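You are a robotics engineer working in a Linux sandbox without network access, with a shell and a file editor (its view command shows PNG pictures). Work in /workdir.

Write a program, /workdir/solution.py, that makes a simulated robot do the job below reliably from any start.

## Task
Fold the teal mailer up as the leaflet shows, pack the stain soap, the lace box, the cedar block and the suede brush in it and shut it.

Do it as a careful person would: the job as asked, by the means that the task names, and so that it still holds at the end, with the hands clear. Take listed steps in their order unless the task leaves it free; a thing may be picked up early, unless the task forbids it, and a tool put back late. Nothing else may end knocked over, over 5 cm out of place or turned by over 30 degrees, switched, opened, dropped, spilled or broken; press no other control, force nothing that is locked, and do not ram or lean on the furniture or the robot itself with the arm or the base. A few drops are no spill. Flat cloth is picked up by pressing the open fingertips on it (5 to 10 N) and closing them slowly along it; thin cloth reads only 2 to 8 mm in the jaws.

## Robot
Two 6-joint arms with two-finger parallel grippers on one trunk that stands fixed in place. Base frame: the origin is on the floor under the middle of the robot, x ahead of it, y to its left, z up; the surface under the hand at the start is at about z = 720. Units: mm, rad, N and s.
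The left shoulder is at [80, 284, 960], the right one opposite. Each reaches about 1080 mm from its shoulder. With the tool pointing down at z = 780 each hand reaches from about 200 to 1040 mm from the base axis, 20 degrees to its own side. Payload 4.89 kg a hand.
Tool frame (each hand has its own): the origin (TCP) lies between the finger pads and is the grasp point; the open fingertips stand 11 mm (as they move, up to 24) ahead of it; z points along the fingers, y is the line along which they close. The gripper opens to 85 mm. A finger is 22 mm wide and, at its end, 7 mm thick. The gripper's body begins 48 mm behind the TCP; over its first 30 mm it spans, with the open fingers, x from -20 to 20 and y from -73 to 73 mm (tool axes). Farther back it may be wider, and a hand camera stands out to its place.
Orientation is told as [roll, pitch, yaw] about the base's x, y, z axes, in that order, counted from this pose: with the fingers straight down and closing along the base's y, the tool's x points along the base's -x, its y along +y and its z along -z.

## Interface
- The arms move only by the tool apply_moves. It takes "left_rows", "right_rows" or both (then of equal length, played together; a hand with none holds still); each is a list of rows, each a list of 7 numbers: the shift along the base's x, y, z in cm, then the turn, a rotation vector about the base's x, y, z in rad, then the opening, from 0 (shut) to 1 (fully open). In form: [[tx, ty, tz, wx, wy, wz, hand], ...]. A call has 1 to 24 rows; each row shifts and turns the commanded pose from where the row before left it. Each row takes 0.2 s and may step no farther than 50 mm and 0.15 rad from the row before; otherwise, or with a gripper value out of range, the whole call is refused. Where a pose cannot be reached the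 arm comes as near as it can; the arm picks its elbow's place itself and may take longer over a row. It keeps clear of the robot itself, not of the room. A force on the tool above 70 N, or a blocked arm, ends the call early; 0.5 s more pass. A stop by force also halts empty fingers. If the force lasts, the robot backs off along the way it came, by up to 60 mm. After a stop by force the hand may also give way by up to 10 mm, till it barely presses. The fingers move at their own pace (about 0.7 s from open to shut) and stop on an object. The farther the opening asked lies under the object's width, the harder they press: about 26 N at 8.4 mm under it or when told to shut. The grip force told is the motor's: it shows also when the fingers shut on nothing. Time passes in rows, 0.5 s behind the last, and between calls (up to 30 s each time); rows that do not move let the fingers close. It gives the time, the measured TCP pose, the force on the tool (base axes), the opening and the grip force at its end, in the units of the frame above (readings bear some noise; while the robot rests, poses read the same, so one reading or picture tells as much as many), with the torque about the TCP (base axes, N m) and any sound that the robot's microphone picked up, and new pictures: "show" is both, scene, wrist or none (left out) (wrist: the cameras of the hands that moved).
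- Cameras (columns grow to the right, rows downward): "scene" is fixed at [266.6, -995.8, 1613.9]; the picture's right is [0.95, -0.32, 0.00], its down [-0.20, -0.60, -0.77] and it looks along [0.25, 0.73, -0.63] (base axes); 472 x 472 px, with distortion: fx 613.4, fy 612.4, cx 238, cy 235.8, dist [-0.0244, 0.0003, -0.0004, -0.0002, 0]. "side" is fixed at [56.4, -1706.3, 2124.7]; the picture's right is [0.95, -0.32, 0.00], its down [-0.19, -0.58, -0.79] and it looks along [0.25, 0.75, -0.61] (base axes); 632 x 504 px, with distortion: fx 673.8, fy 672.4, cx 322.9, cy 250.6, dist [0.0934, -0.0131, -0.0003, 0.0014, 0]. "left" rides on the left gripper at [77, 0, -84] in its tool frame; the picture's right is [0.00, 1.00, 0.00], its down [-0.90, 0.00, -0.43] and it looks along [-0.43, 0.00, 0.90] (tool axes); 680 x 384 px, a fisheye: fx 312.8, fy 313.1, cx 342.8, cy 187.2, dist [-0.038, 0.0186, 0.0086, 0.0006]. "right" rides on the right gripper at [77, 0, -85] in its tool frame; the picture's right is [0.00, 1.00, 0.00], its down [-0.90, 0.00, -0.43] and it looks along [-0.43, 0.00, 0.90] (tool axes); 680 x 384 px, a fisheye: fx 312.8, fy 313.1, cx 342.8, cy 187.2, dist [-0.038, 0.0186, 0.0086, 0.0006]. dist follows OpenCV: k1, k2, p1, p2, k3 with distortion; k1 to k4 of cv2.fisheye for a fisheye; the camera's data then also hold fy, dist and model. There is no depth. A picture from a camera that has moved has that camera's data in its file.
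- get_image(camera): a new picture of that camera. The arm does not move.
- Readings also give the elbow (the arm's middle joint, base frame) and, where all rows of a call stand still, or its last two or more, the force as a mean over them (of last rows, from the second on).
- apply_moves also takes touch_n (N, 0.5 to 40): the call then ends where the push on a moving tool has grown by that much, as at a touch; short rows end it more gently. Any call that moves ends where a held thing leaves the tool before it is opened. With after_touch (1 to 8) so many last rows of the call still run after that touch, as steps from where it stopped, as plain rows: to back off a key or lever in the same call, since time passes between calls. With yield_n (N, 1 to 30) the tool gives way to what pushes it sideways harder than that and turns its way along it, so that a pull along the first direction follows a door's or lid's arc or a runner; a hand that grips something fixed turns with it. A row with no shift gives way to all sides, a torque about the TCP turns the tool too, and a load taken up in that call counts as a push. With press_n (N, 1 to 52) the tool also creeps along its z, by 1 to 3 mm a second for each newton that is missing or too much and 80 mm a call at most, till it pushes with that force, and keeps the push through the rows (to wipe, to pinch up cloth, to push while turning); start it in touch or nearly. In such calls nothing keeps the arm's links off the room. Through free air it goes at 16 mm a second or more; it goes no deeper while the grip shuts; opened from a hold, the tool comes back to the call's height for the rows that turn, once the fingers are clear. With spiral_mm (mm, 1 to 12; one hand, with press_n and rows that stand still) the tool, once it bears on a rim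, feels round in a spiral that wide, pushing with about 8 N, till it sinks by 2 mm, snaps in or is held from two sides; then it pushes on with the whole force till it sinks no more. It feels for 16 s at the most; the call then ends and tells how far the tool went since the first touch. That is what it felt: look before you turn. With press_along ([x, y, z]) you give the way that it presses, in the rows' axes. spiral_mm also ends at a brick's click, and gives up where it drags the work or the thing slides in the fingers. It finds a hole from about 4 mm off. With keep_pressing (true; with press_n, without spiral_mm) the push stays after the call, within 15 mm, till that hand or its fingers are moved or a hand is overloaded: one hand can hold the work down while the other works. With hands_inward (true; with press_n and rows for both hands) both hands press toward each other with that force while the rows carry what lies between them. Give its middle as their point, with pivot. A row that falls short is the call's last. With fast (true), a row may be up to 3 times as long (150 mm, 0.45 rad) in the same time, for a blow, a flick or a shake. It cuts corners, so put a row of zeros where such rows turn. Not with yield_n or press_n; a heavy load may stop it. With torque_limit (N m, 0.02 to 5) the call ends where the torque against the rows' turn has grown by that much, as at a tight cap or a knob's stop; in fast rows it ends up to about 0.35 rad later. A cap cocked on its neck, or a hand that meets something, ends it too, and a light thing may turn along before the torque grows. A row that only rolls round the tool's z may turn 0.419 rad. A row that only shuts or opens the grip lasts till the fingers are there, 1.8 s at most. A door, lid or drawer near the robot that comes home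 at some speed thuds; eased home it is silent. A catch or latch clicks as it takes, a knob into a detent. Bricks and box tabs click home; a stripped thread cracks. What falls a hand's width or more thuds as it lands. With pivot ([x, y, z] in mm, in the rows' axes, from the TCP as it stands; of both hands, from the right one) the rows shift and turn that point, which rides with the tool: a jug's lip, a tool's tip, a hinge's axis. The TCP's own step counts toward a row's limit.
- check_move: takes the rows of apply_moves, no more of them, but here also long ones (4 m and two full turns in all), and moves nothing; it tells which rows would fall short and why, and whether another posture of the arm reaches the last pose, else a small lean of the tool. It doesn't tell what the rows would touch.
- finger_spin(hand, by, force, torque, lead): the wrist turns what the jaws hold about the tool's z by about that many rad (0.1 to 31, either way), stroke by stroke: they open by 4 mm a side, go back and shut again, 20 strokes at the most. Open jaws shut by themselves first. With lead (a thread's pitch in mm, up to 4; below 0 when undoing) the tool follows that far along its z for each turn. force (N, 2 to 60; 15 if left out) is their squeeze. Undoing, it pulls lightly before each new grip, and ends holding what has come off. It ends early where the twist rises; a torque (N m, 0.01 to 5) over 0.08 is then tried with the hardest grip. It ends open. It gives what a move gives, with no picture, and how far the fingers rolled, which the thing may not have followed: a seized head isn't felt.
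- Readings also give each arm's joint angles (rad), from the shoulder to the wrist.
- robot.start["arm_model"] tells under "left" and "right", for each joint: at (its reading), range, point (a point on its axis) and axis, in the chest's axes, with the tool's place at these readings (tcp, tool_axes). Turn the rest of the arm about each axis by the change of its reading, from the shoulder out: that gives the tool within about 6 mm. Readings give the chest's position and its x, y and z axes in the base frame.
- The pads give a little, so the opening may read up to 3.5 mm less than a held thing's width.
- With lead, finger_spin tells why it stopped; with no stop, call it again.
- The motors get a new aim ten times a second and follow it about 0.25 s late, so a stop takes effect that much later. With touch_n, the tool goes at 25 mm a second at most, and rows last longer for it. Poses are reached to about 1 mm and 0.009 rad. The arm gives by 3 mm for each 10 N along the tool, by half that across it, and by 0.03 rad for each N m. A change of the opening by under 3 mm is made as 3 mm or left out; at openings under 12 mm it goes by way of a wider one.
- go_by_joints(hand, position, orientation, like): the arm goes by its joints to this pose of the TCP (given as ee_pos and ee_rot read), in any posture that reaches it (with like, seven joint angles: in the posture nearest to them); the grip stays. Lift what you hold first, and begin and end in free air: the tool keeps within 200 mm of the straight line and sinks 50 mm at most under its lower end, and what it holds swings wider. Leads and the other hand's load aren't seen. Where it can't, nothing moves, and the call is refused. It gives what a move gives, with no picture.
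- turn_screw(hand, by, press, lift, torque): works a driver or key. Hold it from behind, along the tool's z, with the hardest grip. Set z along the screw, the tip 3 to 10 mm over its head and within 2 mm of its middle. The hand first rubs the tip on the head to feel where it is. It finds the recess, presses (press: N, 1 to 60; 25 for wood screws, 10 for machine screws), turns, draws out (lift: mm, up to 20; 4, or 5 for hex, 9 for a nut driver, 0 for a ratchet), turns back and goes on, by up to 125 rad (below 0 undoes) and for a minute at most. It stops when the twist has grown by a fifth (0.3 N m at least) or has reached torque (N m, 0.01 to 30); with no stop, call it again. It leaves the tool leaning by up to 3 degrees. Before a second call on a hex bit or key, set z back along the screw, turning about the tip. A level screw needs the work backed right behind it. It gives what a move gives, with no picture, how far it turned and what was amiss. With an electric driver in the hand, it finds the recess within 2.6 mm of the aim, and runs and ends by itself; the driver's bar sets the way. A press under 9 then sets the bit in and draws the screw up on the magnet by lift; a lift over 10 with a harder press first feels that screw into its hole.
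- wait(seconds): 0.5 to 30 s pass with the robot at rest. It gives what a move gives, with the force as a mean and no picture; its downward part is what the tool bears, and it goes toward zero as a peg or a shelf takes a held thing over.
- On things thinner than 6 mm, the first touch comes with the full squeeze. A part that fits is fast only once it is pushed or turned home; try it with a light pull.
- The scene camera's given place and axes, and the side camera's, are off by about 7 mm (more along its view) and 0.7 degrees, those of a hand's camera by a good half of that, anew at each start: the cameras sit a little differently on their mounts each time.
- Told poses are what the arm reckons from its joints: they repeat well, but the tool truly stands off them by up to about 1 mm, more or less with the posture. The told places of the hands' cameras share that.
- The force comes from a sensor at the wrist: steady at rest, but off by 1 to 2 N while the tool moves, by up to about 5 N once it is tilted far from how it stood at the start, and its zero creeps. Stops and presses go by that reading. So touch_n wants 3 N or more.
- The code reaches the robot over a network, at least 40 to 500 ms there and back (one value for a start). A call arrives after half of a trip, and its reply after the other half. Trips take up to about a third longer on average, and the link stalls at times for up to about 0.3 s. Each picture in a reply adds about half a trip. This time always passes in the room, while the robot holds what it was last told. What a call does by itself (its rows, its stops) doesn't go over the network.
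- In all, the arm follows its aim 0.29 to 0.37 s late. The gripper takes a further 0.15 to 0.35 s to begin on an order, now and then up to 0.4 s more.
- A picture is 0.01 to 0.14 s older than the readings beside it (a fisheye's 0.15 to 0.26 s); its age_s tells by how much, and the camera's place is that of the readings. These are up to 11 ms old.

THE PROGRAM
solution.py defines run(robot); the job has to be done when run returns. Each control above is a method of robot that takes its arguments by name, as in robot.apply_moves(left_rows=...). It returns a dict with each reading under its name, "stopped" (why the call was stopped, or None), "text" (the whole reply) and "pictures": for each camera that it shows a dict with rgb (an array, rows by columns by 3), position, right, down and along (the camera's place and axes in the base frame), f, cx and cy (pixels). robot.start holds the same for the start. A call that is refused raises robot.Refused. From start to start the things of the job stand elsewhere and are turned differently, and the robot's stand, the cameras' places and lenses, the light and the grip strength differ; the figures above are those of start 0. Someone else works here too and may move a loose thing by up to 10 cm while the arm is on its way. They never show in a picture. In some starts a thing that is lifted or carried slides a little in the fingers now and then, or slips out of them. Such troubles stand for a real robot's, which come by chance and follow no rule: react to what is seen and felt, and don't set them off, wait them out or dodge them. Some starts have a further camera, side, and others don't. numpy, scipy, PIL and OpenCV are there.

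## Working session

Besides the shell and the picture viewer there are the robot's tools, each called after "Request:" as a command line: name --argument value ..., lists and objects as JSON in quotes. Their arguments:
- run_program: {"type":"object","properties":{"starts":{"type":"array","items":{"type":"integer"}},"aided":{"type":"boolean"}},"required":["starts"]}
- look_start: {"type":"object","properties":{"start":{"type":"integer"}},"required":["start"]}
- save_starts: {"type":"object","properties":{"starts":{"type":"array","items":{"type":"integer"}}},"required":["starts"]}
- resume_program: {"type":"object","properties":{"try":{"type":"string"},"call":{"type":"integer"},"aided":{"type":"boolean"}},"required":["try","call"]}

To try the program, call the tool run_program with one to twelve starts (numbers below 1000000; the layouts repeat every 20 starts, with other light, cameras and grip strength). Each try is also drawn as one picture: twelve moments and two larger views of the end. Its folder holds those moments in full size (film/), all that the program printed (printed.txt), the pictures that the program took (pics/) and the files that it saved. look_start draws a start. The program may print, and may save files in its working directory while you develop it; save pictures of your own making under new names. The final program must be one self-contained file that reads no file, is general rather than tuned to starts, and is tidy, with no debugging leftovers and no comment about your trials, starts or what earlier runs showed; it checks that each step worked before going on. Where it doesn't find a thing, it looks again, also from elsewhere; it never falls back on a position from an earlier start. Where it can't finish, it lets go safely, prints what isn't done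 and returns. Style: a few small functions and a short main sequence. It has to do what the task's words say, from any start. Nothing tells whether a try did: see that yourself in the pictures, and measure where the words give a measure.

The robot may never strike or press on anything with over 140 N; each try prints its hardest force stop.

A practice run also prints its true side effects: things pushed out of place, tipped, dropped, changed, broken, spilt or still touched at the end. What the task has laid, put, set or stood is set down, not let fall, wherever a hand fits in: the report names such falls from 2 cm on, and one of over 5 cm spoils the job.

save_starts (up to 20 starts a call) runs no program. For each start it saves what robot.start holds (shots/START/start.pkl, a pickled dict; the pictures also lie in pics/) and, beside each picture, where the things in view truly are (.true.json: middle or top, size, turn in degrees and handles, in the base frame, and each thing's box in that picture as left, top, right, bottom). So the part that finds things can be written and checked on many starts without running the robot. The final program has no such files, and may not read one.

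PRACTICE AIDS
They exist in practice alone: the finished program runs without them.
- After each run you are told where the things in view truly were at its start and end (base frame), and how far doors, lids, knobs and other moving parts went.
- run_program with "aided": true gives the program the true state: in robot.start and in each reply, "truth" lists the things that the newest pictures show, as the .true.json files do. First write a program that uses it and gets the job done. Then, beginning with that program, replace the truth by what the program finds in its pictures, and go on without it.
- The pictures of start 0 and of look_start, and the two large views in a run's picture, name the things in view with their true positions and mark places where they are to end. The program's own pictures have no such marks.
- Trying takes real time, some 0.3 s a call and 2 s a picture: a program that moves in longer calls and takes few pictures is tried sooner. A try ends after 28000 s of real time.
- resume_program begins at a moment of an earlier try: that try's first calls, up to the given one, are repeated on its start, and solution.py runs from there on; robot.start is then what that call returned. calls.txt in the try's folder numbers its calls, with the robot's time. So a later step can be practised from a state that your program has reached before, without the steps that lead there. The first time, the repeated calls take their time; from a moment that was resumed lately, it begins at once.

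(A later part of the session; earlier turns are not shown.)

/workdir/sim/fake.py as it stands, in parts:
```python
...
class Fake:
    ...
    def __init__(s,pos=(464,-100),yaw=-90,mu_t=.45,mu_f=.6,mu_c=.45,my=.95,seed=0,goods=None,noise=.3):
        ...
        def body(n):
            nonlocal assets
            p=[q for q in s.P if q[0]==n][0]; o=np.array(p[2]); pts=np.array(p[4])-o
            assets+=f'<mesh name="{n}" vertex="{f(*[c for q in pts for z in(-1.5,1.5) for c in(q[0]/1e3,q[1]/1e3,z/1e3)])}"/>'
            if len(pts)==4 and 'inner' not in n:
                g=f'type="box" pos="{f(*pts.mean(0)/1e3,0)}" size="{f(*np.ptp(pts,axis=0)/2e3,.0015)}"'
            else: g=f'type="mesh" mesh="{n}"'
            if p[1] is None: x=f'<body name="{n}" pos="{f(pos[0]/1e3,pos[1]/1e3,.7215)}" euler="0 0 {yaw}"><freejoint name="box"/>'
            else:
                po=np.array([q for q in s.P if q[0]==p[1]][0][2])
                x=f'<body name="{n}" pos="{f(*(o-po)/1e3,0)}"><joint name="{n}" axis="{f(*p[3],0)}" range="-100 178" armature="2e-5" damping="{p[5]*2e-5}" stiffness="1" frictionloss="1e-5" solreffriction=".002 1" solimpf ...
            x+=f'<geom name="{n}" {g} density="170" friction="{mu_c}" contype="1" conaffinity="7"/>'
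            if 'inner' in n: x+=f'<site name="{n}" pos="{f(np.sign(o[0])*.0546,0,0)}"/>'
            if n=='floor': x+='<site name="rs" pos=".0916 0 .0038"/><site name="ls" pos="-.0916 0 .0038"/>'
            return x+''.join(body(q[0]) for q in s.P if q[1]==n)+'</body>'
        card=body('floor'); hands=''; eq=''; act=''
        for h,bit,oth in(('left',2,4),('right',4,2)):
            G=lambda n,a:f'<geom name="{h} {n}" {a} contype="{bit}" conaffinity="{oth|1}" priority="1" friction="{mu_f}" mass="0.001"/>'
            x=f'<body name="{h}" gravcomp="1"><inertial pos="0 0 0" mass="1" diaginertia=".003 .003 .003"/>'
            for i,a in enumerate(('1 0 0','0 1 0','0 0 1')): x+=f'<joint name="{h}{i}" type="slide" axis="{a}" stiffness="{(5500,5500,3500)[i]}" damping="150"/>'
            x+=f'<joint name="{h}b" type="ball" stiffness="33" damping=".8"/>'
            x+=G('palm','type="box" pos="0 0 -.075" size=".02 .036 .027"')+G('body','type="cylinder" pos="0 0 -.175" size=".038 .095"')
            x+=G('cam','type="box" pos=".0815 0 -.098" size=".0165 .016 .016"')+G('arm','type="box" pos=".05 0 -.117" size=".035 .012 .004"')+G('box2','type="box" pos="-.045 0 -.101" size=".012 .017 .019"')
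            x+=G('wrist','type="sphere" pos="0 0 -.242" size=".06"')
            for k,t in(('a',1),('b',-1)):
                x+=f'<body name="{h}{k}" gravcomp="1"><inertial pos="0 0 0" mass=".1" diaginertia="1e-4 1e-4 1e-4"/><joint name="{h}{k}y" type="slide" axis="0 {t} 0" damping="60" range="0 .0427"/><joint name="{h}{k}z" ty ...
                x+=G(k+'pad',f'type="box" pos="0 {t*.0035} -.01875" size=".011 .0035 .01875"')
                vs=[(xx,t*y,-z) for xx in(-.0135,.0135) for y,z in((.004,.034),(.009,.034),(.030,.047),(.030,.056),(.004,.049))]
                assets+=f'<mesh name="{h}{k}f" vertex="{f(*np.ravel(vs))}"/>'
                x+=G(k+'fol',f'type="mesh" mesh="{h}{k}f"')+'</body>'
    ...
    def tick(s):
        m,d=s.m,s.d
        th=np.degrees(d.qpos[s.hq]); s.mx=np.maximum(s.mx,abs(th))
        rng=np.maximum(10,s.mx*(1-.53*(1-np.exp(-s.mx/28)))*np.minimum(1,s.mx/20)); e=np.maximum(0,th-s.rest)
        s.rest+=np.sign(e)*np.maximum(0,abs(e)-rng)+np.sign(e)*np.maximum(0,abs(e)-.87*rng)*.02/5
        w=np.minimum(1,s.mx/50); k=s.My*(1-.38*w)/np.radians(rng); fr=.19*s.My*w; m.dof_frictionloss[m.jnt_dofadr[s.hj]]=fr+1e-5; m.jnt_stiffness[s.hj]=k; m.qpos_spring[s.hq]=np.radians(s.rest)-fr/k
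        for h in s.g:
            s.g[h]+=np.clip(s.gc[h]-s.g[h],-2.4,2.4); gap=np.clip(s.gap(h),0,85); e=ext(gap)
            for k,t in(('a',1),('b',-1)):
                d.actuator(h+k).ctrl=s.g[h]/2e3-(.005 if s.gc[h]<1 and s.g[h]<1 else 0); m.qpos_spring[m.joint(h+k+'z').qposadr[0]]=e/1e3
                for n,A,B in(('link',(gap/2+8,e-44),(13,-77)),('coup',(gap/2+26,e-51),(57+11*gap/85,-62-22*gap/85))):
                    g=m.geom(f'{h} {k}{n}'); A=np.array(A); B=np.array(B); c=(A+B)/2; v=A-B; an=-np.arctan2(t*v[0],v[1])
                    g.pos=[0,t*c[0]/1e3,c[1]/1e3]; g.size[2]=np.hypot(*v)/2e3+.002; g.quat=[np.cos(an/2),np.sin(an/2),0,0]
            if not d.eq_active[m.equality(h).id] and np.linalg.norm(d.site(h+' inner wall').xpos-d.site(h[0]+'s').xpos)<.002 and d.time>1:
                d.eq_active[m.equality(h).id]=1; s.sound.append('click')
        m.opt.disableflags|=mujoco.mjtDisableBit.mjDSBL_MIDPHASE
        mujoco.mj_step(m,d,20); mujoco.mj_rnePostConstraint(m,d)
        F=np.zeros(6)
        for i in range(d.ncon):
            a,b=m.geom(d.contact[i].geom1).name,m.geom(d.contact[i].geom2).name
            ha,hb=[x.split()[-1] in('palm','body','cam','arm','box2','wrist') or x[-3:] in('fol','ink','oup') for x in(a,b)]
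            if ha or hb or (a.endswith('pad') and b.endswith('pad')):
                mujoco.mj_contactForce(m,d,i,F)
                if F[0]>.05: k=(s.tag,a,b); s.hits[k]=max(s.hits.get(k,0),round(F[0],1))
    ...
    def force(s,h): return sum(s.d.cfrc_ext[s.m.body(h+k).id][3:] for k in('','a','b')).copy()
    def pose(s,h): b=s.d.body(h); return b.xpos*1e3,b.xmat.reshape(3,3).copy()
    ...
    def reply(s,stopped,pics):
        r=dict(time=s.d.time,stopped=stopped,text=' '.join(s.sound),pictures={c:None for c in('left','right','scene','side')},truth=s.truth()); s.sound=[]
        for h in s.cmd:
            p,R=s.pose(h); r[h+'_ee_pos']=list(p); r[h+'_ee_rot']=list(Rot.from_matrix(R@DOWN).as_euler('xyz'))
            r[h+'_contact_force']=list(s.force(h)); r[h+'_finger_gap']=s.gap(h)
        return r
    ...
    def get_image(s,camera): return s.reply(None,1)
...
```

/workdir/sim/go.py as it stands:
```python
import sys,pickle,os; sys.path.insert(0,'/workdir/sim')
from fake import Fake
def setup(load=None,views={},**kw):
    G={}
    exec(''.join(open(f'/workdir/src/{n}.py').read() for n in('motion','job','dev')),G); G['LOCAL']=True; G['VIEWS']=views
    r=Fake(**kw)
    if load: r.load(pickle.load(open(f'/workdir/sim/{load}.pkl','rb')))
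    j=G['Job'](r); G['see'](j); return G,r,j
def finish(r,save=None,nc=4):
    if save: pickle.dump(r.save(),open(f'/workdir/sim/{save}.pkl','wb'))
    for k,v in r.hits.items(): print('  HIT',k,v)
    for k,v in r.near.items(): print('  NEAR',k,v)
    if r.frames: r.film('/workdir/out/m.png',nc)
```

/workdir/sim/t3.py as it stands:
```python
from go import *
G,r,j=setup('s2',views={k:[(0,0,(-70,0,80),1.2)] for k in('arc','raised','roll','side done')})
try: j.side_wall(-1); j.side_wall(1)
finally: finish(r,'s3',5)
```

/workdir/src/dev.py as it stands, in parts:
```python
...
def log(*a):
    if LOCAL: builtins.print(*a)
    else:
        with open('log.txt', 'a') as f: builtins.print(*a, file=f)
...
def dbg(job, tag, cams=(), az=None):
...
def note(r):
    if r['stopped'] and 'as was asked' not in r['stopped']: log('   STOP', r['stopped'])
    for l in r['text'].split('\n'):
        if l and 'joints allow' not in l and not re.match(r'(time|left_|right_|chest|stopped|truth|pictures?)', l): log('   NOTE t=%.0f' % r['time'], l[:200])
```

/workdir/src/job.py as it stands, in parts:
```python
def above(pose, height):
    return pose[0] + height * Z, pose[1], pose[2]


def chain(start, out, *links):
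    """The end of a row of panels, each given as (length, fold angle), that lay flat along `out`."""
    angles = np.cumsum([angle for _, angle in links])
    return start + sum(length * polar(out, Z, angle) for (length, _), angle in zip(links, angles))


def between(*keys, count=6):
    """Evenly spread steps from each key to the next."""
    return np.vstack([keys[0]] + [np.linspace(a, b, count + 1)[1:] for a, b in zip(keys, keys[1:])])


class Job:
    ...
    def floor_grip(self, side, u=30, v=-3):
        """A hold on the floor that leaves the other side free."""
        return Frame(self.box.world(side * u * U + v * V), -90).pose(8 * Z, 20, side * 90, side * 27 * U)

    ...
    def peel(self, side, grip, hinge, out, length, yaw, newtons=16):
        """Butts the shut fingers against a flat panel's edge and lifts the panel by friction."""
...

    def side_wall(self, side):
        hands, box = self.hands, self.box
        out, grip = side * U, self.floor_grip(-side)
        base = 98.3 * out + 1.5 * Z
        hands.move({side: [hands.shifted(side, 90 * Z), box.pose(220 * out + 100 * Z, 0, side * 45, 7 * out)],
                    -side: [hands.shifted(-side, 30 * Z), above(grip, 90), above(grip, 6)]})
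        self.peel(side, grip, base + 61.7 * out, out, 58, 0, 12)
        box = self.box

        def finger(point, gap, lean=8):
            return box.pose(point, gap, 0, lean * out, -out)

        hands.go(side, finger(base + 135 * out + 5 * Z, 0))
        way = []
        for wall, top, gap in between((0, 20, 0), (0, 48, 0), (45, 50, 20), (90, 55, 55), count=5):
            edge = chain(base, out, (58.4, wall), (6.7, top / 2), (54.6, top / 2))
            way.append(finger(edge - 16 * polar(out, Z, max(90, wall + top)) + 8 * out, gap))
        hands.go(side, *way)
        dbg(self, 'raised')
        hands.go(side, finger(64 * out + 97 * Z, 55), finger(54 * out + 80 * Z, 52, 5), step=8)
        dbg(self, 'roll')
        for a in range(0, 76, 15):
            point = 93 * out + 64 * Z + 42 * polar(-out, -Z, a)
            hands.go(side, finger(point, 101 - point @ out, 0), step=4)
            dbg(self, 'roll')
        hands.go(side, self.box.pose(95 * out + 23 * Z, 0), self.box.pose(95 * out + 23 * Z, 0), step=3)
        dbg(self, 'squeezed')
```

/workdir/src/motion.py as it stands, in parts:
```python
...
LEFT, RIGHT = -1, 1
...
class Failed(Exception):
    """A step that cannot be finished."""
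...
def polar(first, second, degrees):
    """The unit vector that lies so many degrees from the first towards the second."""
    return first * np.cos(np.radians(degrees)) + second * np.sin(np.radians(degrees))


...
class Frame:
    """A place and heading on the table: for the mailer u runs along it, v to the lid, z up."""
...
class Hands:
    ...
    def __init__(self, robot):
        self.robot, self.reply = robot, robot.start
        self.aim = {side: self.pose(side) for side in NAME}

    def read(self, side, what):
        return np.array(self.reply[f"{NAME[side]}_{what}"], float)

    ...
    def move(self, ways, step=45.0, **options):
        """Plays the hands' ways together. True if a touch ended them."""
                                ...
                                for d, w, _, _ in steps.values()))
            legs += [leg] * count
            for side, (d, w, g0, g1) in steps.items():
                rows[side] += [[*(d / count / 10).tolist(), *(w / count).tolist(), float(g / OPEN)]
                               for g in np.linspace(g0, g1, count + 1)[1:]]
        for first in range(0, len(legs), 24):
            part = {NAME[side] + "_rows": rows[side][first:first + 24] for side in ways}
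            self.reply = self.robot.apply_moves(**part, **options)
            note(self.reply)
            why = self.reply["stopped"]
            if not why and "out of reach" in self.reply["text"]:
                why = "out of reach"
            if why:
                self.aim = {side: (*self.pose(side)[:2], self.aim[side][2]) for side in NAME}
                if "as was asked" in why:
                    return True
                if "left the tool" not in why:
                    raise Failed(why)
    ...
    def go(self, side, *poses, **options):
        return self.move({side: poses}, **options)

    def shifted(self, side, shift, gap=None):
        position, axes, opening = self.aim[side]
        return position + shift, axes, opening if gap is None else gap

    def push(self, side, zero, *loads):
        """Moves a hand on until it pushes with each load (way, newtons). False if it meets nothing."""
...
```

View /workdir/out/a.png

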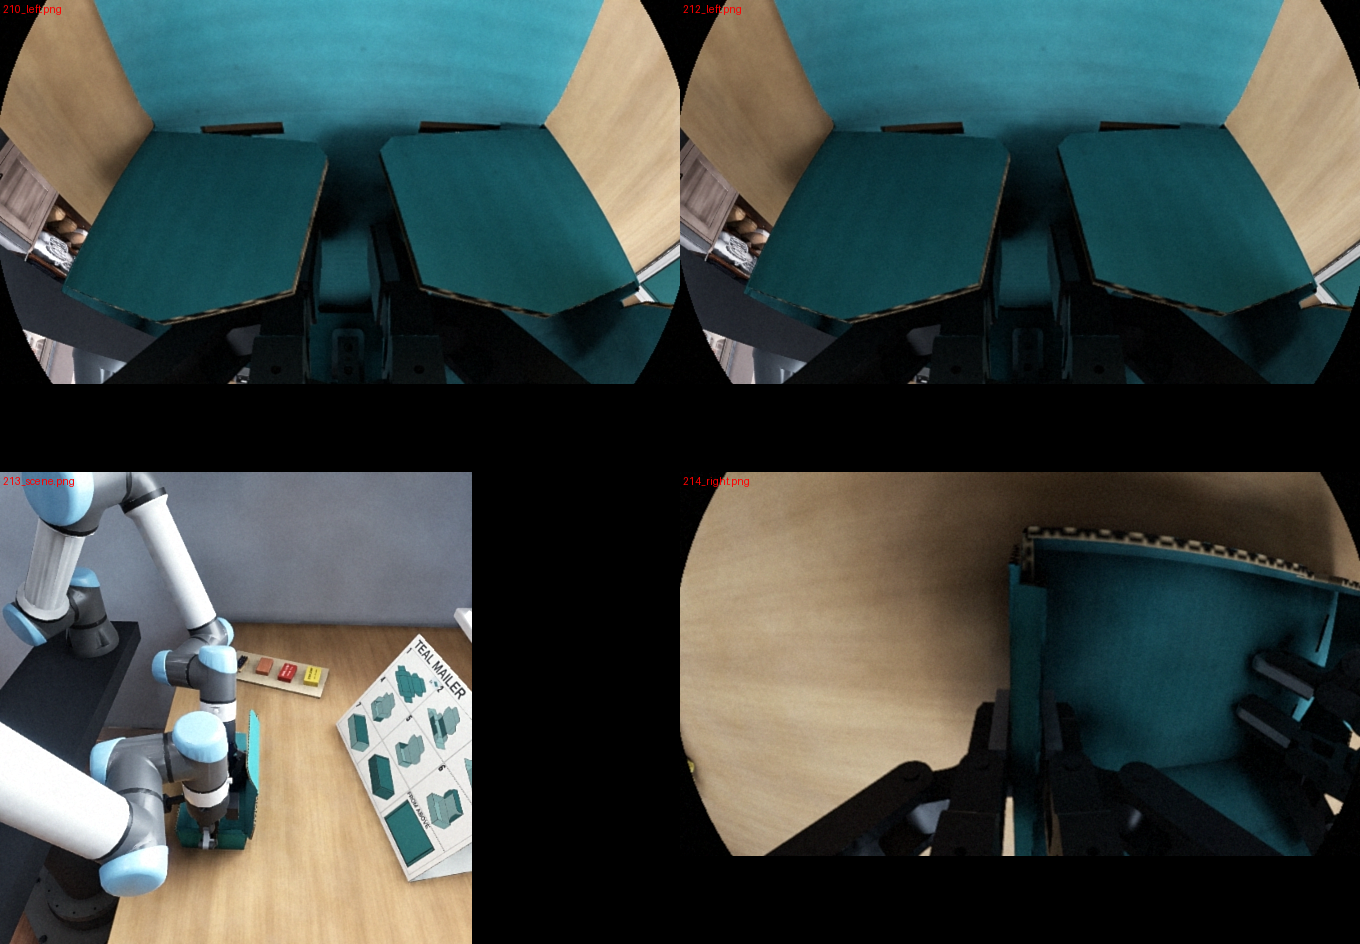

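```bash
cd /workdir; cat > exp/g2.py <<'EOF'
DBG={k:['right'] for k in ('down','open')}
def run(robot):
    j=Job(robot); h=j.hands; j.box=Frame([480,-80,720],-90)
    log(robot.start['text'][-300:], robot.start['right_gripper_force'])
    h.aim[RIGHT]=(*h.aim[RIGHT][:2],0.0)
    for i in range(5):
        h.go(RIGHT,h.shifted(RIGHT,-2*Z)); dbg(j,'down')
    h.go(RIGHT,h.shifted(RIGHT,0*Z,20)); dbg(j,'open')
    h.go(RIGHT,h.shifted(RIGHT,0*Z,40)); dbg(j,'open')
EOF
./mk g2
```

```text
(no output)
```

Request:
resume_program --try "025_start7" --call 176 --aided true

```text
start 7: the program ran to its end; ended at 324 s after 14 calls; force stops 0; side effects: parcel is still touched; parcel right inner is still touched; picture: runs/026_start7/film.png
truly, at the start (base frame, mm): teal mailer middle [464.0, 8.0, 721.0], turned -87.0 degrees; stain soap middle [722.0, 366.0, 738.0], turned 76.0 degrees; teal mailer inside top [468.0, 9.0, 723.0], turned -87.0 degrees; lace box middle [649.0, 380.0, 737.0], turned 70.0 degrees; cedar block middle [580.0, 409.0, 737.0], turned 76.0 degrees; suede brush middle [507.0, 423.0, 737.0], turned 70.0 degrees; teal mailer back wall middle [555.0, 13.0, 721.0], turned to -0.0 degrees (shut 90.0, open 0.0); teal mailer lid middle [643.0, 18.0, 721.0], turned to -0.0 degrees (shut 90.0, open 0.0); teal mailer right back ear middle [560.0, -109.0, 721.0], turned to 0.0 degrees (shut 90.0, open 0.0); teal mailer right lid wing middle [651.0, -90.0, 721.0], turned to 0.0 degrees (shut 90.0, open 0.0); goods board middle [614.0, 395.0, 724.0], turned 73.0 degrees; teal mailer left back ear middle [546.0, 135.0, 721.0], turned to 0.0 degrees (shut 90.0, open 0.0); teal mailer right outer wall middle [471.0, -119.0,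 721.0], turned to 0.0 degrees (shut 90.0, open 0.0); teal mailer left lid wing middle [638.0, 127.0, 721.0], turned to 0.0 degrees (shut 90.0, open 0.0); teal mailer tuck flap middle [728.0, 23.0, 721.0], turned to -0.0 degrees (shut 90.0, open 0.0); teal mailer left outer wall middle [457.0, 136.0, 721.0], turned to 0.0 degrees (shut 90.0, open 0.0)
truly, at the end (base frame, mm): teal mailer middle [481.0, -80.0, 721.0], turned -90.0 degrees; stain soap middle [722.0, 366.0, 738.0], turned 76.0 degrees; teal mailer inside top [485.0, -80.0, 723.0], turned -90.0 degrees; lace box middle [649.0, 380.0, 737.0], turned 70.0 degrees; cedar block middle [580.0, 409.0, 737.0], turned 76.0 degrees; suede brush middle [507.0, 423.0, 737.0], turned 70.0 degrees; teal mailer right inner wall middle [482.0, -162.0, 759.0], turned to 107.3 degrees (shut 90.0, open 0.0); teal mailer right wall top middle [482.0, -177.0, 782.0], turned to 47.8 degrees (shut 90.0, open 0.0); teal mailer right outer wall middle [482.0, -179.0, 751.0], turned to 88.7 degrees (shut 90.0, open 0.0); teal mailer right front ear middle [443.0, -175.0, 753.0], turned to 89.3 degrees (shut 90.0, open 0.0); teal mailer right back ear middle [520.0, -175.0, 753.0], turned to 89.3 degrees (shut 90.0, open 0.0); teal mailer left front ear middle [443.0, 15.0, 753.0], turned to 89.5 degrees (shut 90.0, open 0.0); teal mailer left back ear middle [519.0, 16.0, 753.0], turned to 87.9 degrees (shut 90.0, open 0.0); teal mailer front wall middle [416.0, -80.0, 750.0], turned to 82.3 degrees (shut 90.0, open 0.0); teal mailer back wall middle [546.0, -80.0, 750.0], turned to 82.3 degrees (shut 90.0, open 0.0); teal mailer left outer wall middle [480.0, 48.0, 722.0], turned to 0.0 degrees (shut 90.0, open 0.0)
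truly, parts that move: teal mailer back wall turns from 90 (shut) to 0 (open) degrees: -0 at the start, -0 to 82.4 on the way, 82.3 at the end; teal mailer lid turns from 90 (shut) to 0 (open) degrees: -0 at the start, -0 to 1.4 on the way, 1.3 at the end; teal mailer right back ear turns from 90 (shut) to 0 (open) degrees: 0 at the start, 0 to 94.1 on the way, 89.3 at the end; teal mailer right lid wing turns from 90 (shut) to 0 (open) degrees: 0 at the start, 0 to 1.3 on the way, 1.3 at the end; teal mailer left back ear turns from 90 (shut) to 0 (open) degrees: 0 at the start, 0 to 87.9 on the way, 87.9 at the end; teal mailer right outer wall turns from 90 (shut) to 0 (open) degrees: 0 at the start, 0 to 91.1 on the way, 88.7 at the end; teal mailer left lid wing turns from 90 (shut) to 0 (open) degrees: 0 at the start, 0 to 1 on the way, 1 at the end; teal mailer tuck flap turns from 90 (shut) to 0 (open) degrees: -0 at the start, -0 to 28.5 on the way, 28.5 at the end
```

```bash
cd /workdir; ./lg
```

```text
/workdir/runs/026_start7
ripper_force: 21.2
right_joint angles: [0.25, 0.419, 0.0, 2.201, 2.621, 1.569, 0.244]
right_elbow: [226.0, -371.0, 1348.0]
right joints allow a turn about the tool's z of: [2.793, -3.316]
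chest position: [-0.8, 0.1, 959.9]
chest axes: [[1.0, 0.0, 0.0008], [0.0, 1.0, -0.0002], [-0.0008, 0.0002, 1.0]] 21.2
down t=313 |l [-30 -1 7] F[-3.6 -3.6 43.4] g22 |r [95 1 23] F[-0.4 0.5 3.1] g9 |box [0. 1.] 0.0 BW=82 FW=82 LBE=88 LFE=90 RBE=90 RFE=90 RIW=122 ROW=90 RWT=57
down t=315 |l [-30 -1 7] F[-3.4 -3.2 43.3] g21 |r [95 1 22] F[-0. -0.6 9.1] g9 |box [0. 1.] 0.0 BW=82 FW=82 LBE=88 LFE=90 RBE=90 RFE=90 RIW=121 ROW=90 RWT=58
down t=316 |l [-30 -1 7] F[-3.2 -3.1 43.2] g21 |r [95 1 22] F[0.3 -2.2 14.6] g9 |box [0. 1.] 0.0 BW=82 FW=82 LBE=88 LFE=90 RBE=90 RFE=90 RIW=121 ROW=90 RWT=59
down t=317 |l [-30 -1 7] F[-3.4 -3.1 42.8] g21 |r [95 1 22] F[1. -3.3 19.7] g9 |box [0. 1.] 0.0 BW=82 FW=82 LBE=88 LFE=90 RBE=90 RFE=90 RIW=120 ROW=90 RWT=59
down t=319 |l [-30 -1 7] F[-3.2 -2.8 43.1] g21 |r [95 1 22] F[1.7 -4.5 25.4] g9 |box [0. 1.] 0.0 BW=82 FW=82 LBE=88 LFE=90 RBE=90 RFE=90 RIW=120 ROW=90 RWT=60
open t=322 |l [-30 -1 7] F[-3.5 -3.3 43.3] g21 |r [95 1 23] F[-2.2 0.6 0.7] g20 |box [0. 1.] 0.0 BW=82 FW=82 LBE=88 LFE=90 RBE=90 RFE=90 RIW=117 ROW=90 RWT=54
open t=323 |l [-30 -1 7] F[-3.5 -3.2 43.6] g21 |r [95 1 24] F[-1.4 -0.5 0.3] g40 |box [0. 1.] 0.0 BW=82 FW=82 LBE=88 LFE=90 RBE=89 RFE=89 RIW=107 ROW=89 RWT=48
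```

```bash
cd /workdir; cat > exp/g2.py <<'EOF'
DBG={k:['right'] for k in ('down','open','lean')}
def run(robot):
    j=Job(robot); h=j.hands; j.box=b=Frame([480,-80,720],-90)
    def P(v,z,gap,lean): return b.pose([94.5,v,z],gap,0,-lean*V)
    h.go(RIGHT,P(0,24,14,0),P(0,24,14,0)); dbg(j,'open')
    h.go(RIGHT,P(15,32,14,22),P(35,38,14,45),step=8); dbg(j,'lean')
    z0=h.force(RIGHT)[2]
    for z in range(34,8,-2):
        h.go(RIGHT,P(35,z,14,45)); f=h.force(RIGHT)[2]-z0
        dbg(j,'down' if f>3 else 'free'); log(h.read(RIGHT,'moment')@b.axes*100)
        if f>45: break
    robot.get_image(camera='scene')
    h.go(RIGHT,P(35,38,14,45)); dbg(j,'open')
    h.go(RIGHT,P(35,38,30,45)); dbg(j,'open')
    h.go(RIGHT,P(35,38,60,45)); dbg(j,'open')
EOF
./mk g2
```

```text
(no output)
```

Request:
resume_program --try "025_start7" --call 176 --aided true

```text
start 7: the program ran to its end; ended at 337 s after 29 calls; force stops 0; side effects: parcel is still touched; parcel right inner is still touched; picture: runs/027_start7/film.png
truly, at the start (base frame, mm): teal mailer middle [464.0, 8.0, 721.0], turned -87.0 degrees; stain soap middle [722.0, 366.0, 738.0], turned 76.0 degrees; teal mailer inside top [468.0, 9.0, 723.0], turned -87.0 degrees; lace box middle [649.0, 380.0, 737.0], turned 70.0 degrees; cedar block middle [580.0, 409.0, 737.0], turned 76.0 degrees; suede brush middle [507.0, 423.0, 737.0], turned 70.0 degrees; teal mailer back wall middle [555.0, 13.0, 721.0], turned to -0.0 degrees (shut 90.0, open 0.0); teal mailer lid middle [643.0, 18.0, 721.0], turned to -0.0 degrees (shut 90.0, open 0.0); teal mailer right back ear middle [560.0, -109.0, 721.0], turned to 0.0 degrees (shut 90.0, open 0.0); teal mailer right lid wing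 middle [651.0, -90.0, 721.0], turned to 0.0 degrees (shut 90.0, open 0.0); goods board middle [614.0, 395.0, 724.0], turned 73.0 degrees; teal mailer left back ear middle [546.0, 135.0, 721.0], turned to 0.0 degrees (shut 90.0, open 0.0); teal mailer right outer wall middle [471.0, -119.0, 721.0], turned to 0.0 degrees (shut 90.0, open 0.0); teal mailer left lid wing middle [638.0, 127.0, 721.0], turned to 0.0 degrees (shut 90.0, open 0.0); teal mailer tuck flap middle [728.0, 23.0, 721.0], turned to -0.0 degrees (shut 90.0, open 0.0); teal mailer left outer wall middle [457.0, 136.0, 721.0], turned to 0.0 degrees (shut 90.0, open 0.0)
truly, at the end (base frame, mm): teal mailer middle [481.0, -80.0, 721.0], turned -90.0 degrees; stain soap middle [722.0, 366.0, 738.0], turned 76.0 degrees; teal mailer inside top [485.0, -80.0, 723.0], turned -90.0 degrees; lace box middle [649.0, 380.0, 737.0], turned 70.0 degrees; cedar block middle [580.0, 409.0, 737.0], turned 76.0 degrees; suede brush middle [507.0, 423.0, 737.0], turned 70.0 degrees; teal mailer right wall top middle [482.0, -179.0, 782.0], turned to 47.7 degrees (shut 90.0, open 0.0); teal mailer right back ear middle [520.0, -175.0, 752.0], turned to 88.9 degrees (shut 90.0, open 0.0); teal mailer right inner wall middle [482.0, -158.0, 763.0], turned to 93.1 degrees (shut 90.0, open 0.0); teal mailer right outer wall middle [482.0, -180.0, 751.0], turned to 86.7 degrees (shut 90.0, open 0.0); teal mailer right front ear middle [444.0, -176.0, 752.0], turned to 88.9 degrees (shut 90.0, open 0.0); teal mailer left front ear middle [443.0, 15.0, 752.0], turned to 89.5 degrees (shut 90.0, open 0.0); teal mailer left back ear middle [519.0, 16.0, 752.0], turned to 87.9 degrees (shut 90.0, open 0.0); teal mailer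 front wall middle [416.0, -80.0, 750.0], turned to 82.7 degrees (shut 90.0, open 0.0); teal mailer back wall middle [546.0, -80.0, 750.0], turned to 82.7 degrees (shut 90.0, open 0.0); teal mailer right lid wing middle [557.0, -188.0, 840.0], turned to 1.3 degrees (shut 90.0, open 0.0)
truly, parts that move: teal mailer back wall turns from 90 (shut) to 0 (open) degrees: -0 at the start, -0 to 83.2 on the way, 82.7 at the end; teal mailer lid turns from 90 (shut) to 0 (open) degrees: -0 at the start, -0 to -0 on the way, -0 at the end; teal mailer right back ear turns from 90 (shut) to 0 (open) degrees: 0 at the start, 0 to 90 on the way, 88.9 at the end; teal mailer right lid wing turns from 90 (shut) to 0 (open) degrees: 0 at the start, 0 to 1.3 on the way, 1.3 at the end; teal mailer left back ear turns from 90 (shut) to 0 (open) degrees: 0 at the start, 0 to 87.9 on the way, 87.9 at the end; teal mailer right outer wall turns from 90 (shut) to 0 (open) degrees: 0 at the start, 0 to 90.5 on the way, 86.7 at the end; teal mailer left lid wing turns from 90 (shut) to 0 (open) degrees: 0 at the start, 0 to 0 on the way, 0 at the end; teal mailer tuck flap turns from 90 (shut) to 0 (open) degrees: -0 at the start, -0 to -0 on the way, -0 at the end
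```

```bash
cd /workdir; ./lg | sed 's/|l .*|r/|r/'
```

```text
/workdir/runs/027_start7
open t=313 |r [94 1 23] F[-5.2 1.2 -1.9] g14 |box [0. 1.] 0.0 BW=82 FW=82 LBE=88 LFE=90 RBE=90 RFE=90 RIW=122 ROW=90 RWT=52
lean t=316 |r [94 34 38] F[-4.4 -3. 0. ] g14 |box [0. 1.] 0.0 BW=82 FW=82 LBE=88 LFE=90 RBE=90 RFE=90 RIW=122 RLW=1 ROW=90 RWT=51
free t=317 |r [95 34 35] F[-3. -1.3 0.5] g14 
[21. 8. 2.]
free t=318 |r [95 35 33] F[-2.8 -0.9 0.4] g14 
[17. 8. 0.]
free t=319 |r [95 35 30] F[-2.8 0. -0.1] g14 
[25. 7. 0.]
free t=320 |r [95 35 28] F[-2.3 -0.6 -0.2] g14 
[16. 8. 2.]
free t=322 |r [95 35 27] F[-2.4 -0.2 -0.5] g14 
[23. 6. -1.]
free t=323 |r [96 35 25] F[-2.4 -1.1 0.1] g14 
[20. 6. 1.]
free t=324 |r [95 34 23] F[-2.4 -1.2 -0.1] g14 
[20. 4. -1.]
free t=325 |r [95 35 21] F[-2.2 -0.4 0. ] g14 
[13. 2. -6.]
down t=326 |r [95 35 20] F[-4. 1. 5.] g14 |box [0. 1.] 0.0 BW=82 FW=82 LBE=88 LFE=90 RBE=90 RFE=90 RIW=120 ROW=90 RWT=56
[-6. -1. -11.]
down t=327 |r [95 35 20] F[-4. -1.1 9.2] g14 |box [0. 1.] 0.0 BW=82 FW=82 LBE=88 LFE=90 RBE=90 RFE=90 RIW=120 ROW=90 RWT=57
[-20. -2. -13.]
down t=329 |r [95 34 19] F[-4.1 -0.3 14. ] g14 |box [0. 1.] 0.0 BW=83 FW=83 LBE=88 LFE=90 RBE=90 RFE=90 RIW=117 ROW=90 RWT=60
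[-44. -5. -15.]
down t=330 |r [95 34 18] F[-2.7 0.8 19.3] g14 |box [0. 1.] 0.0 BW=83 FW=83 LBE=88 LFE=90 RBE=90 RFE=90 RIW=113 ROW=90 RWT=64
[-78. 0. -6.]
down t=331 |r [95 34 18] F[-1.5 1.1 23.8] g14 |box [0. 1.] 0.0 BW=83 FW=83 LBE=88 LFE=90 RBE=90 RFE=90 RIW=108 ROW=90 RWT=69
[-91. 4. -7.]
open t=333 |r [96 35 37] F[-2.2 -0.5 -2.7] g14 |box [0. 1.] 0.0 BW=83 FW=83 LBE=88 LFE=90 RBE=90 RFE=90 RIW=117 RLW=1 ROW=90 RWT=59
open t=335 |r [96 35 39] F[-0.9 -0.5 -1.3] g30 |box [0. 1.] 0.0 BW=83 FW=83 LBE=88 LFE=90 RBE=89 RFE=89 RIW=106 RLW=1 ROW=89 RWT=55
open t=337 |r [96 35 38] F[-0. -0.7 -1.9] g60 |box [0. 1.] 0.0 BW=83 FW=83 LBE=88 LFE=90 RBE=89 RFE=89 RIW=93 RLW=1 ROW=87 RWT=48
```

```bash
cd /workdir; tail -12 runs/027_start7/calls.txt | tr '\n' ';'; cat > exp/g2.py <<'EOF'
DBG={k:['right'] for k in ('down','open','lean')}
def run(robot):
    j=Job(robot); h=j.hands; j.box=b=Frame([480,-80,720],-90)
    def P(v,z,gap,lean): return b.pose([94.5,v,z],gap,0,-lean*V)
    h.aim[RIGHT]=P(35,10,14,45)
    for z in range(8,-10,-2):
        h.go(RIGHT,P(35,z,14,45)); f=h.force(RIGHT)[2]
        dbg(j,'down')
        if f>50 or 'click' in h.reply['text']: break
    robot.get_image(camera='scene')
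    h.go(RIGHT,P(35,30,14,45)); dbg(j,'open')
    h.go(RIGHT,P(35,38,30,45)); dbg(j,'open')
    h.go(RIGHT,P(35,38,60,45)); dbg(j,'open')
EOF
./mk g2
```

```text
194 328.9 s get_image;195 330.0 s apply_moves;196 330.2 s get_image;197 331.4 s apply_moves;198 331.6 s get_image;199 331.9 s get_image;200 333.1 s apply_moves;201 333.2 s get_image;202 334.8 s apply_moves;203 335.0 s get_image;204 336.9 s apply_moves;205 337.1 s get_image;
```

Request:
resume_program --try "027_start7" --call 197 --aided true

```text
start 7: the program ran to its end; ended at 346 s after 19 calls; force stops 0; side effects: parcel is still touched; parcel right inner is still touched; picture: runs/028_start7/film.png
truly, at the start (base frame, mm): teal mailer middle [464.0, 8.0, 721.0], turned -87.0 degrees; stain soap middle [722.0, 366.0, 738.0], turned 76.0 degrees; teal mailer inside top [468.0, 9.0, 723.0], turned -87.0 degrees; lace box middle [649.0, 380.0, 737.0], turned 70.0 degrees; cedar block middle [580.0, 409.0, 737.0], turned 76.0 degrees; suede brush middle [507.0, 423.0, 737.0], turned 70.0 degrees; teal mailer back wall middle [555.0, 13.0, 721.0], turned to -0.0 degrees (shut 90.0, open 0.0); teal mailer lid middle [643.0, 18.0, 721.0], turned to -0.0 degrees (shut 90.0, open 0.0); teal mailer right back ear middle [560.0, -109.0, 721.0], turned to 0.0 degrees (shut 90.0, open 0.0); teal mailer right lid wing middle [651.0, -90.0, 721.0], turned to 0.0 degrees (shut 90.0, open 0.0); goods board middle [614.0, 395.0, 724.0], turned 73.0 degrees; teal mailer left back ear middle [546.0, 135.0, 721.0], turned to 0.0 degrees (shut 90.0, open 0.0); teal mailer right outer wall middle [471.0, -119.0, 721.0], turned to 0.0 degrees (shut 90.0, open 0.0); teal mailer left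 lid wing middle [638.0, 127.0, 721.0], turned to 0.0 degrees (shut 90.0, open 0.0); teal mailer tuck flap middle [728.0, 23.0, 721.0], turned to -0.0 degrees (shut 90.0, open 0.0); teal mailer left outer wall middle [457.0, 136.0, 721.0], turned to 0.0 degrees (shut 90.0, open 0.0)
truly, at the end (base frame, mm): teal mailer middle [481.0, -80.0, 721.0], turned -90.0 degrees; stain soap middle [722.0, 366.0, 738.0], turned 76.0 degrees; teal mailer inside top [485.0, -80.0, 723.0], turned -90.0 degrees; lace box middle [649.0, 380.0, 737.0], turned 70.0 degrees; cedar block middle [580.0, 409.0, 737.0], turned 76.0 degrees; suede brush middle [507.0, 423.0, 737.0], turned 70.0 degrees; teal mailer right wall top middle [482.0, -179.0, 782.0], turned to 50.4 degrees (shut 90.0, open 0.0); teal mailer right back ear middle [520.0, -175.0, 752.0], turned to 88.9 degrees (shut 90.0, open 0.0); teal mailer right inner wall middle [482.0, -158.0, 763.0], turned to 90.9 degrees (shut 90.0, open 0.0); teal mailer right outer wall middle [482.0, -180.0, 751.0], turned to 86.7 degrees (shut 90.0, open 0.0); teal mailer right front ear middle [444.0, -176.0, 752.0], turned to 88.9 degrees (shut 90.0, open 0.0); teal mailer left front ear middle [443.0, 15.0, 752.0], turned to 89.5 degrees (shut 90.0, open 0.0); teal mailer left back ear middle [519.0, 16.0, 752.0], turned to 87.9 degrees (shut 90.0, open 0.0); teal mailer front wall middle [416.0, -80.0, 750.0], turned to 82.8 degrees (shut 90.0, open 0.0); teal mailer back wall middle [546.0, -80.0, 750.0], turned to 82.8 degrees (shut 90.0, open 0.0); teal mailer right lid wing middle [556.0, -188.0, 840.0], turned to 1.3 degrees (shut 90.0, open 0.0)
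truly, parts that move: teal mailer back wall turns from 90 (shut) to 0 (open) degrees: -0 at the start, -0 to 83.3 on the way, 82.8 at the end; teal mailer lid turns from 90 (shut) to 0 (open) degrees: -0 at the start, -0 to -0 on the way, -0 at the end; teal mailer right back ear turns from 90 (shut) to 0 (open) degrees: 0 at the start, 0 to 90 on the way, 88.9 at the end; teal mailer right lid wing turns from 90 (shut) to 0 (open) degrees: 0 at the start, 0 to 1.3 on the way, 1.3 at the end; teal mailer left back ear turns from 90 (shut) to 0 (open) degrees: 0 at the start, 0 to 87.9 on the way, 87.9 at the end; teal mailer right outer wall turns from 90 (shut) to 0 (open) degrees: 0 at the start, 0 to 90.5 on the way, 86.7 at the end; teal mailer left lid wing turns from 90 (shut) to 0 (open) degrees: 0 at the start, 0 to 0 on the way, 0 at the end; teal mailer tuck flap turns from 90 (shut) to 0 (open) degrees: -0 at the start, -0 to -0 on the way, -0 at the end
```

```bash
cd /workdir; ./lg | sed 's/|l .*|r/|r/'
```

```text
/workdir/runs/028_start7
down t=332 |r [95 34 18] F[-3.8 1.6 27.2] g14 |box [0. 1.] 0.0 BW=83 FW=83 LBE=88 LFE=90 RBE=90 RFE=90 RIW=108 ROW=90 RWT=70
down t=334 |r [95 34 17] F[-0.5 2.3 32.4] g14 |box [0. 1.] 0.0 BW=83 FW=83 LBE=88 LFE=90 RBE=90 RFE=90 RIW=108 ROW=90 RWT=70
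down t=335 |r [95 34 17] F[-3.5 3.7 38.5] g14 |box [0. 1.] 0.0 BW=83 FW=83 LBE=88 LFE=90 RBE=90 RFE=90 RIW=108 ROW=90 RWT=70
down t=337 |r [95 33 17] F[-0.4 1.6 41.9] g14 |box [0. 1.] 0.0 BW=83 FW=83 LBE=88 LFE=90 RBE=90 RFE=90 RIW=108 ROW=90 RWT=70
down t=338 |r [95 33 16] F[-4.2 2.7 48. ] g14 |box [0. 1.] 0.0 BW=83 FW=83 LBE=88 LFE=90 RBE=90 RFE=90 RIW=108 ROW=90 RWT=70
down t=340 |r [95 33 16] F[-0.7 3.9 53.7] g14 |box [0. 1.] 0.0 BW=83 FW=83 LBE=88 LFE=90 RBE=90 RFE=90 RIW=108 ROW=90 RWT=70
open t=341 |r [96 35 29] F[-1.1 -1. -2.4] g14 |box [0. 1.] 0.0 BW=83 FW=83 LBE=88 LFE=90 RBE=90 RFE=90 RIW=113 ROW=90 RWT=64
open t=343 |r [95 35 38] F[-1.1 -0.6 -1.9] g30 |box [0. 1.] 0.0 BW=83 FW=83 LBE=88 LFE=90 RBE=89 RFE=89 RIW=105 RLW=1 ROW=89 RWT=56
open t=345 |r [96 35 38] F[-0.2 -0.9 -0.9] g60 |box [0. 1.] 0.0 BW=83 FW=83 LBE=88 LFE=90 RBE=89 RFE=89 RIW=91 RLW=1 ROW=87 RWT=50
```

```bash
cd /workdir; cat > exp/g2.py <<'EOF'
DBG={k:['right'] for k in ('down','open','lean','sq')}
def run(robot):
    j=Job(robot); h=j.hands; j.box=b=Frame([480,-80,720],-90)
    def P(v,z,gap,lean): return b.pose([94.5,v,z],14,0,-lean*V)[:2]+(gap,)
    h.aim[RIGHT]=P(35,10,14,45)
    h.go(RIGHT,P(35,10,0,45),P(35,10,0,45)); dbg(j,'sq')
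    for z in range(8,-10,-2):
        h.go(RIGHT,P(35,z,0,45)); f=h.force(RIGHT)[2]
        dbg(j,'down')
        if f>52 or 'click' in h.reply['text']: break
    h.go(RIGHT,P(35,z,14,45),P(35,z,14,45)); dbg(j,'open')
    h.go(RIGHT,P(35,30,14,45)); dbg(j,'open')
    h.go(RIGHT,P(35,38,60,45)); dbg(j,'open')
EOF
./mk g2
```

```text
(no output)
```

Request:
resume_program --try "027_start7" --call 197 --aided true

```text
start 7: the program ran to its end; ended at 344 s after 14 calls; force stops 0; side effects: parcel is still touched; picture: runs/029_start7/film.png
truly, at the start (base frame, mm): teal mailer middle [464.0, 8.0, 721.0], turned -87.0 degrees; stain soap middle [722.0, 366.0, 738.0], turned 76.0 degrees; teal mailer inside top [468.0, 9.0, 723.0], turned -87.0 degrees; lace box middle [649.0, 380.0, 737.0], turned 70.0 degrees; cedar block middle [580.0, 409.0, 737.0], turned 76.0 degrees; suede brush middle [507.0, 423.0, 737.0], turned 70.0 degrees; teal mailer back wall middle [555.0, 13.0, 721.0], turned to -0.0 degrees (shut 90.0, open 0.0); teal mailer lid middle [643.0, 18.0, 721.0], turned to -0.0 degrees (shut 90.0, open 0.0); teal mailer right back ear middle [560.0, -109.0, 721.0], turned to 0.0 degrees (shut 90.0, open 0.0); teal mailer right lid wing middle [651.0, -90.0, 721.0], turned to 0.0 degrees (shut 90.0, open 0.0); goods board middle [614.0, 395.0, 724.0], turned 73.0 degrees; teal mailer left back ear middle [546.0, 135.0, 721.0], turned to 0.0 degrees (shut 90.0, open 0.0); teal mailer right outer wall middle [471.0, -119.0, 721.0], turned to 0.0 degrees (shut 90.0, open 0.0); teal mailer left lid wing middle [638.0, 127.0, 721.0], turned to 0.0 degrees (shut 90.0, open 0.0); teal mailer tuck flap middle [728.0, 23.0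, 721.0], turned to -0.0 degrees (shut 90.0, open 0.0); teal mailer left outer wall middle [457.0, 136.0, 721.0], turned to 0.0 degrees (shut 90.0, open 0.0)
truly, at the end (base frame, mm): teal mailer middle [481.0, -80.0, 721.0], turned -90.0 degrees; stain soap middle [722.0, 366.0, 738.0], turned 76.0 degrees; teal mailer inside top [485.0, -80.0, 723.0], turned -90.0 degrees; lace box middle [649.0, 380.0, 737.0], turned 70.0 degrees; cedar block middle [580.0, 409.0, 737.0], turned 76.0 degrees; suede brush middle [507.0, 423.0, 737.0], turned 70.0 degrees; teal mailer right wall top middle [482.0, -175.0, 780.0], turned to 83.1 degrees (shut 90.0, open 0.0); teal mailer right inner wall middle [482.0, -172.0, 752.0], turned to 96.1 degrees (shut 90.0, open 0.0); teal mailer right outer wall middle [482.0, -179.0, 751.0], turned to 89.5 degrees (shut 90.0, open 0.0); teal mailer right front ear middle [446.0, -175.0, 750.0], turned to 89.5 degrees (shut 90.0, open 0.0); teal mailer left front ear middle [445.0, 15.0, 750.0], turned to 89.5 degrees (shut 90.0, open 0.0); teal mailer left back ear middle [516.0, 16.0, 750.0], turned to 87.9 degrees (shut 90.0, open 0.0); teal mailer front wall middle [419.0, -80.0, 750.0], turned to 87.6 degrees (shut 90.0, open 0.0); teal mailer back wall middle [544.0, -80.0, 751.0], turned to 87.6 degrees (shut 90.0, open 0.0); teal mailer right lid wing middle [546.0, -188.0, 841.0], turned to 1.3 degrees (shut 90.0, open 0.0); teal mailer left outer wall middle [481.0, 47.0, 722.0], turned to 0.0 degrees (shut 90.0, open 0.0)
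truly, parts that move: teal mailer back wall turns from 90 (shut) to 0 (open) degrees: -0 at the start, -0 to 87.6 on the way, 87.6 at the end; teal mailer lid turns from 90 (shut) to 0 (open) degrees: -0 at the start, -0 to -0 on the way, -0 at the end; teal mailer right back ear turns from 90 (shut) to 0 (open) degrees: 0 at the start, 0 to 89.6 on the way, 89.5 at the end; teal mailer right lid wing turns from 90 (shut) to 0 (open) degrees: 0 at the start, 0 to 1.3 on the way, 1.3 at the end; teal mailer left back ear turns from 90 (shut) to 0 (open) degrees: 0 at the start, 0 to 87.9 on the way, 87.9 at the end; teal mailer right outer wall turns from 90 (shut) to 0 (open) degrees: 0 at the start, 0 to 90 on the way, 89.5 at the end; teal mailer left lid wing turns from 90 (shut) to 0 (open) degrees: 0 at the start, 0 to 0 on the way, 0 at the end; teal mailer tuck flap turns from 90 (shut) to 0 (open) degrees: -0 at the start, -0 to -0 on the way, -0 at the end
```

```bash
cd /workdir; ./lg | sed 's/|l .*|r/|r/'
```

```text
/workdir/runs/029_start7
sq t=333 |r [95 34 17] F[-4.3 4.2 19.4] g10 |box [0. 1.] 0.0 BW=83 FW=83 LBE=88 LFE=90 RBE=90 RFE=90 RIW=109 ROW=90 RWT=71
down t=334 |r [95 34 17] F[-4.1 1.9 30.8] g10 |box [0. 1.] 0.0 BW=83 FW=83 LBE=88 LFE=90 RBE=90 RFE=90 RIW=108 ROW=90 RWT=72
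down t=336 |r [95 34 17] F[-2.7 0.4 30.2] g10 |box [0. 1.] 0.0 BW=84 FW=84 LBE=88 LFE=90 RBE=90 RFE=90 RIW=104 ROW=90 RWT=76
 NOTE t=337 heard: click, click
down t=337 |r [95 34 16] F[-3.7 -1. 39.5] g10 |box [0. 1.] 0.0 BW=85 FW=85 LBE=88 LFE=90 RBE=90 RFE=90 RIW=99 ROW=90 RWT=82 CLICK
open t=340 |r [95 34 17] F[0.1 0.9 1.2] g14 |box [0. 1.] 0.0 BW=88 FW=88 LBE=88 LFE=90 RBE=90 RFE=90 RIW=96 ROW=90 RWT=83
open t=341 |r [95 35 30] F[-0. -0.7 -1.8] g14 |box [0. 1.] 0.0 BW=88 FW=88 LBE=88 LFE=90 RBE=90 RFE=90 RIW=96 RLW=1 ROW=90 RWT=83
open t=343 |r [96 31 42] F[0.3 -1. -1.8] g60 |box [0. 1.] 0.0 BW=88 FW=88 LBE=88 LFE=90 RBE=90 RFE=90 RIW=96 RLW=1 ROW=90 RWT=83
```

```bash
cd /workdir; python3 - <<'EOF'
s=open('src/job.py').read()
a=s.index("    def side_wall(self")
s=s[:a]+'''    def side_wall(self, side):
        """Raises a side wall and rolls its inner half over the ears with one finger of the open hand."""
        hands, box = self.hands, self.box
        out, grip = side * U, self.floor_grip(-side)
        base = 98.3 * out + 1.5 * Z
        hands.move({side: [hands.shifted(side, 90 * Z), box.pose(220 * out - 20 * V + 110 * Z, 0, side * 45, 7 * out)],
                    -side: [hands.shifted(-side, 30 * Z), above(grip, 90), above(grip, 6)]})
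        self.peel(side, grip, base + 61.7 * out, out, 58, 0, 12)

        def finger(point, gap, outward=8, forward=18):
            return box.pose(point, gap, 0, outward * out - forward * V, -out)

        way = [finger(base + 135 * out + 5 * Z, 0, 8, 0)]
        for wall, top, gap in between((0, 20, 0), (0, 48, 0), (45, 50, 20), (90, 55, 55), count=5):
            edge = chain(base, out, (58.4, wall), (6.7, top / 2), (54.6, top / 2))
            way.append(finger(edge - 16 * polar(out, Z, max(90, wall + top)) + 8 * out, gap, 8, wall / 5))
        hands.go(side, *way)
        dbg(self, 'raised')
        roll = [93 * out + 66 * Z + 42 * polar(-out, -Z, a) for a in range(0, 76, 15)]
        hands.go(side, finger(64 * out + 99 * Z, 55), finger(54 * out + 82 * Z, 52, 5),
                 *[finger(point, 101 - point @ out, 0) for point in roll], step=4)
        dbg(self, 'roll')
        self.seat(side)

    def seat(self, side):
        """Bears on the rolled wall with the palm and squeezes it till both tabs click into the floor."""
        hands = self.hands

        def straddle(v, z, lean, gap=14):
            return self.box.pose([side * 94.5, v, z], gap, 0, -lean * V)

        hands.go(side, straddle(5, 26, 18), straddle(5, 26, 18), straddle(20, 32, 30), straddle(35, 34, 45), step=8)
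        zero, clicks = hands.force(side), hands.clicks
        for first in (24, 34, 44):
            hands.go(side, straddle(35, 26, 45), straddle(35, 20 - first / 3, 45), step=3)
            hands.push(side, zero, (-Z, first))
            dbg(self, 'palm')
            hands.go(side, hands.shifted(side, 0, 0), hands.shifted(side, 0, 0))
            for _ in range(12):
                if hands.clicks < clicks + 2 and (hands.force(side) - zero)[2] < 56:
                    hands.go(side, hands.shifted(side, -2 * Z))
            dbg(self, 'seat')
            hands.go(side, hands.shifted(side, 0, 14), hands.shifted(side, 0, 14), straddle(35, 30, 45))
            if hands.clicks >= clicks + 2:
                hands.go(side, straddle(35, 30, 45, 26), straddle(0, 80, 45, 26), straddle(-40, 120, 20, 26))
                dbg(self, 'side done')
                return
        raise Failed("a side wall's tabs did not click in")
'''
open('src/job.py','w').write(s)
s=open('src/motion.py').read()
s=s.replace("""        self.robot, self.reply = robot, robot.start
""","""        self.robot, self.reply, self.clicks = robot, robot.start, 0
""")
s=s.replace("""            note(self.reply)
""","""            self.clicks += self.reply["text"].count("click")
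            note(self.reply)
""")
open('src/motion.py','w').write(s)
s=open('sim/fake.py').read()
s=s.replace('range="-100 178"','range="-100 {123 if "inner" in n else 178}"')
s=s.replace("""G('palm','type="box" pos="0 0 -.075" size=".02 .036 .027"')""","""G('palm','type="box" pos="0 0 -.08" size=".02 .036 .022"')""")
s=s.replace("s.sound.append('click')","s.sound.append('click, click')").replace("<.002 and d.time>1","<.0025 and d.time>1")
open('sim/fake.py','w').write(s)
EOF
F=1 sim/r t3.py | grep -v arc
```

```text
pushed low -0.6 t=16 |l [-221    0    0] F[-12.7   0.2   3.1] g0 |r [30 -3  8] F[-0.8 -0.7 44.6] g20 |box [0.2 0. ] 0.0 BW=75 FW=78 LBE=89 LFE=89 LID=5 RBE=89 RFE=89 TF=24
peeled     t=26 |l [-230    0   36] F[0. 0. 0.] g0 |r [31 -3  7] F[ 2.7 -0.1 44.5] g20 |box [1.6 0.1] -0.0 BW=75 FW=77 LBE=88 LFE=88 LIW=17 LID=5 RBE=88 RFE=88 TF=23
raised     t=30 |l [-98   1  85] F[-0.5 -0.6  2.3] g55 |r [30 -3  7] F[ 1.6  0.  44.5] g20 |box [1.6 0.1] -0.0 BW=75 FW=77 LBE=88 LFE=88 LIW=46 LOW=80 LWT=29 LID=5 RBE=88 RFE=88 TF=23
   STOP force
    try: j.side_wall(-1); j.side_wall(1)
Failed: force
```

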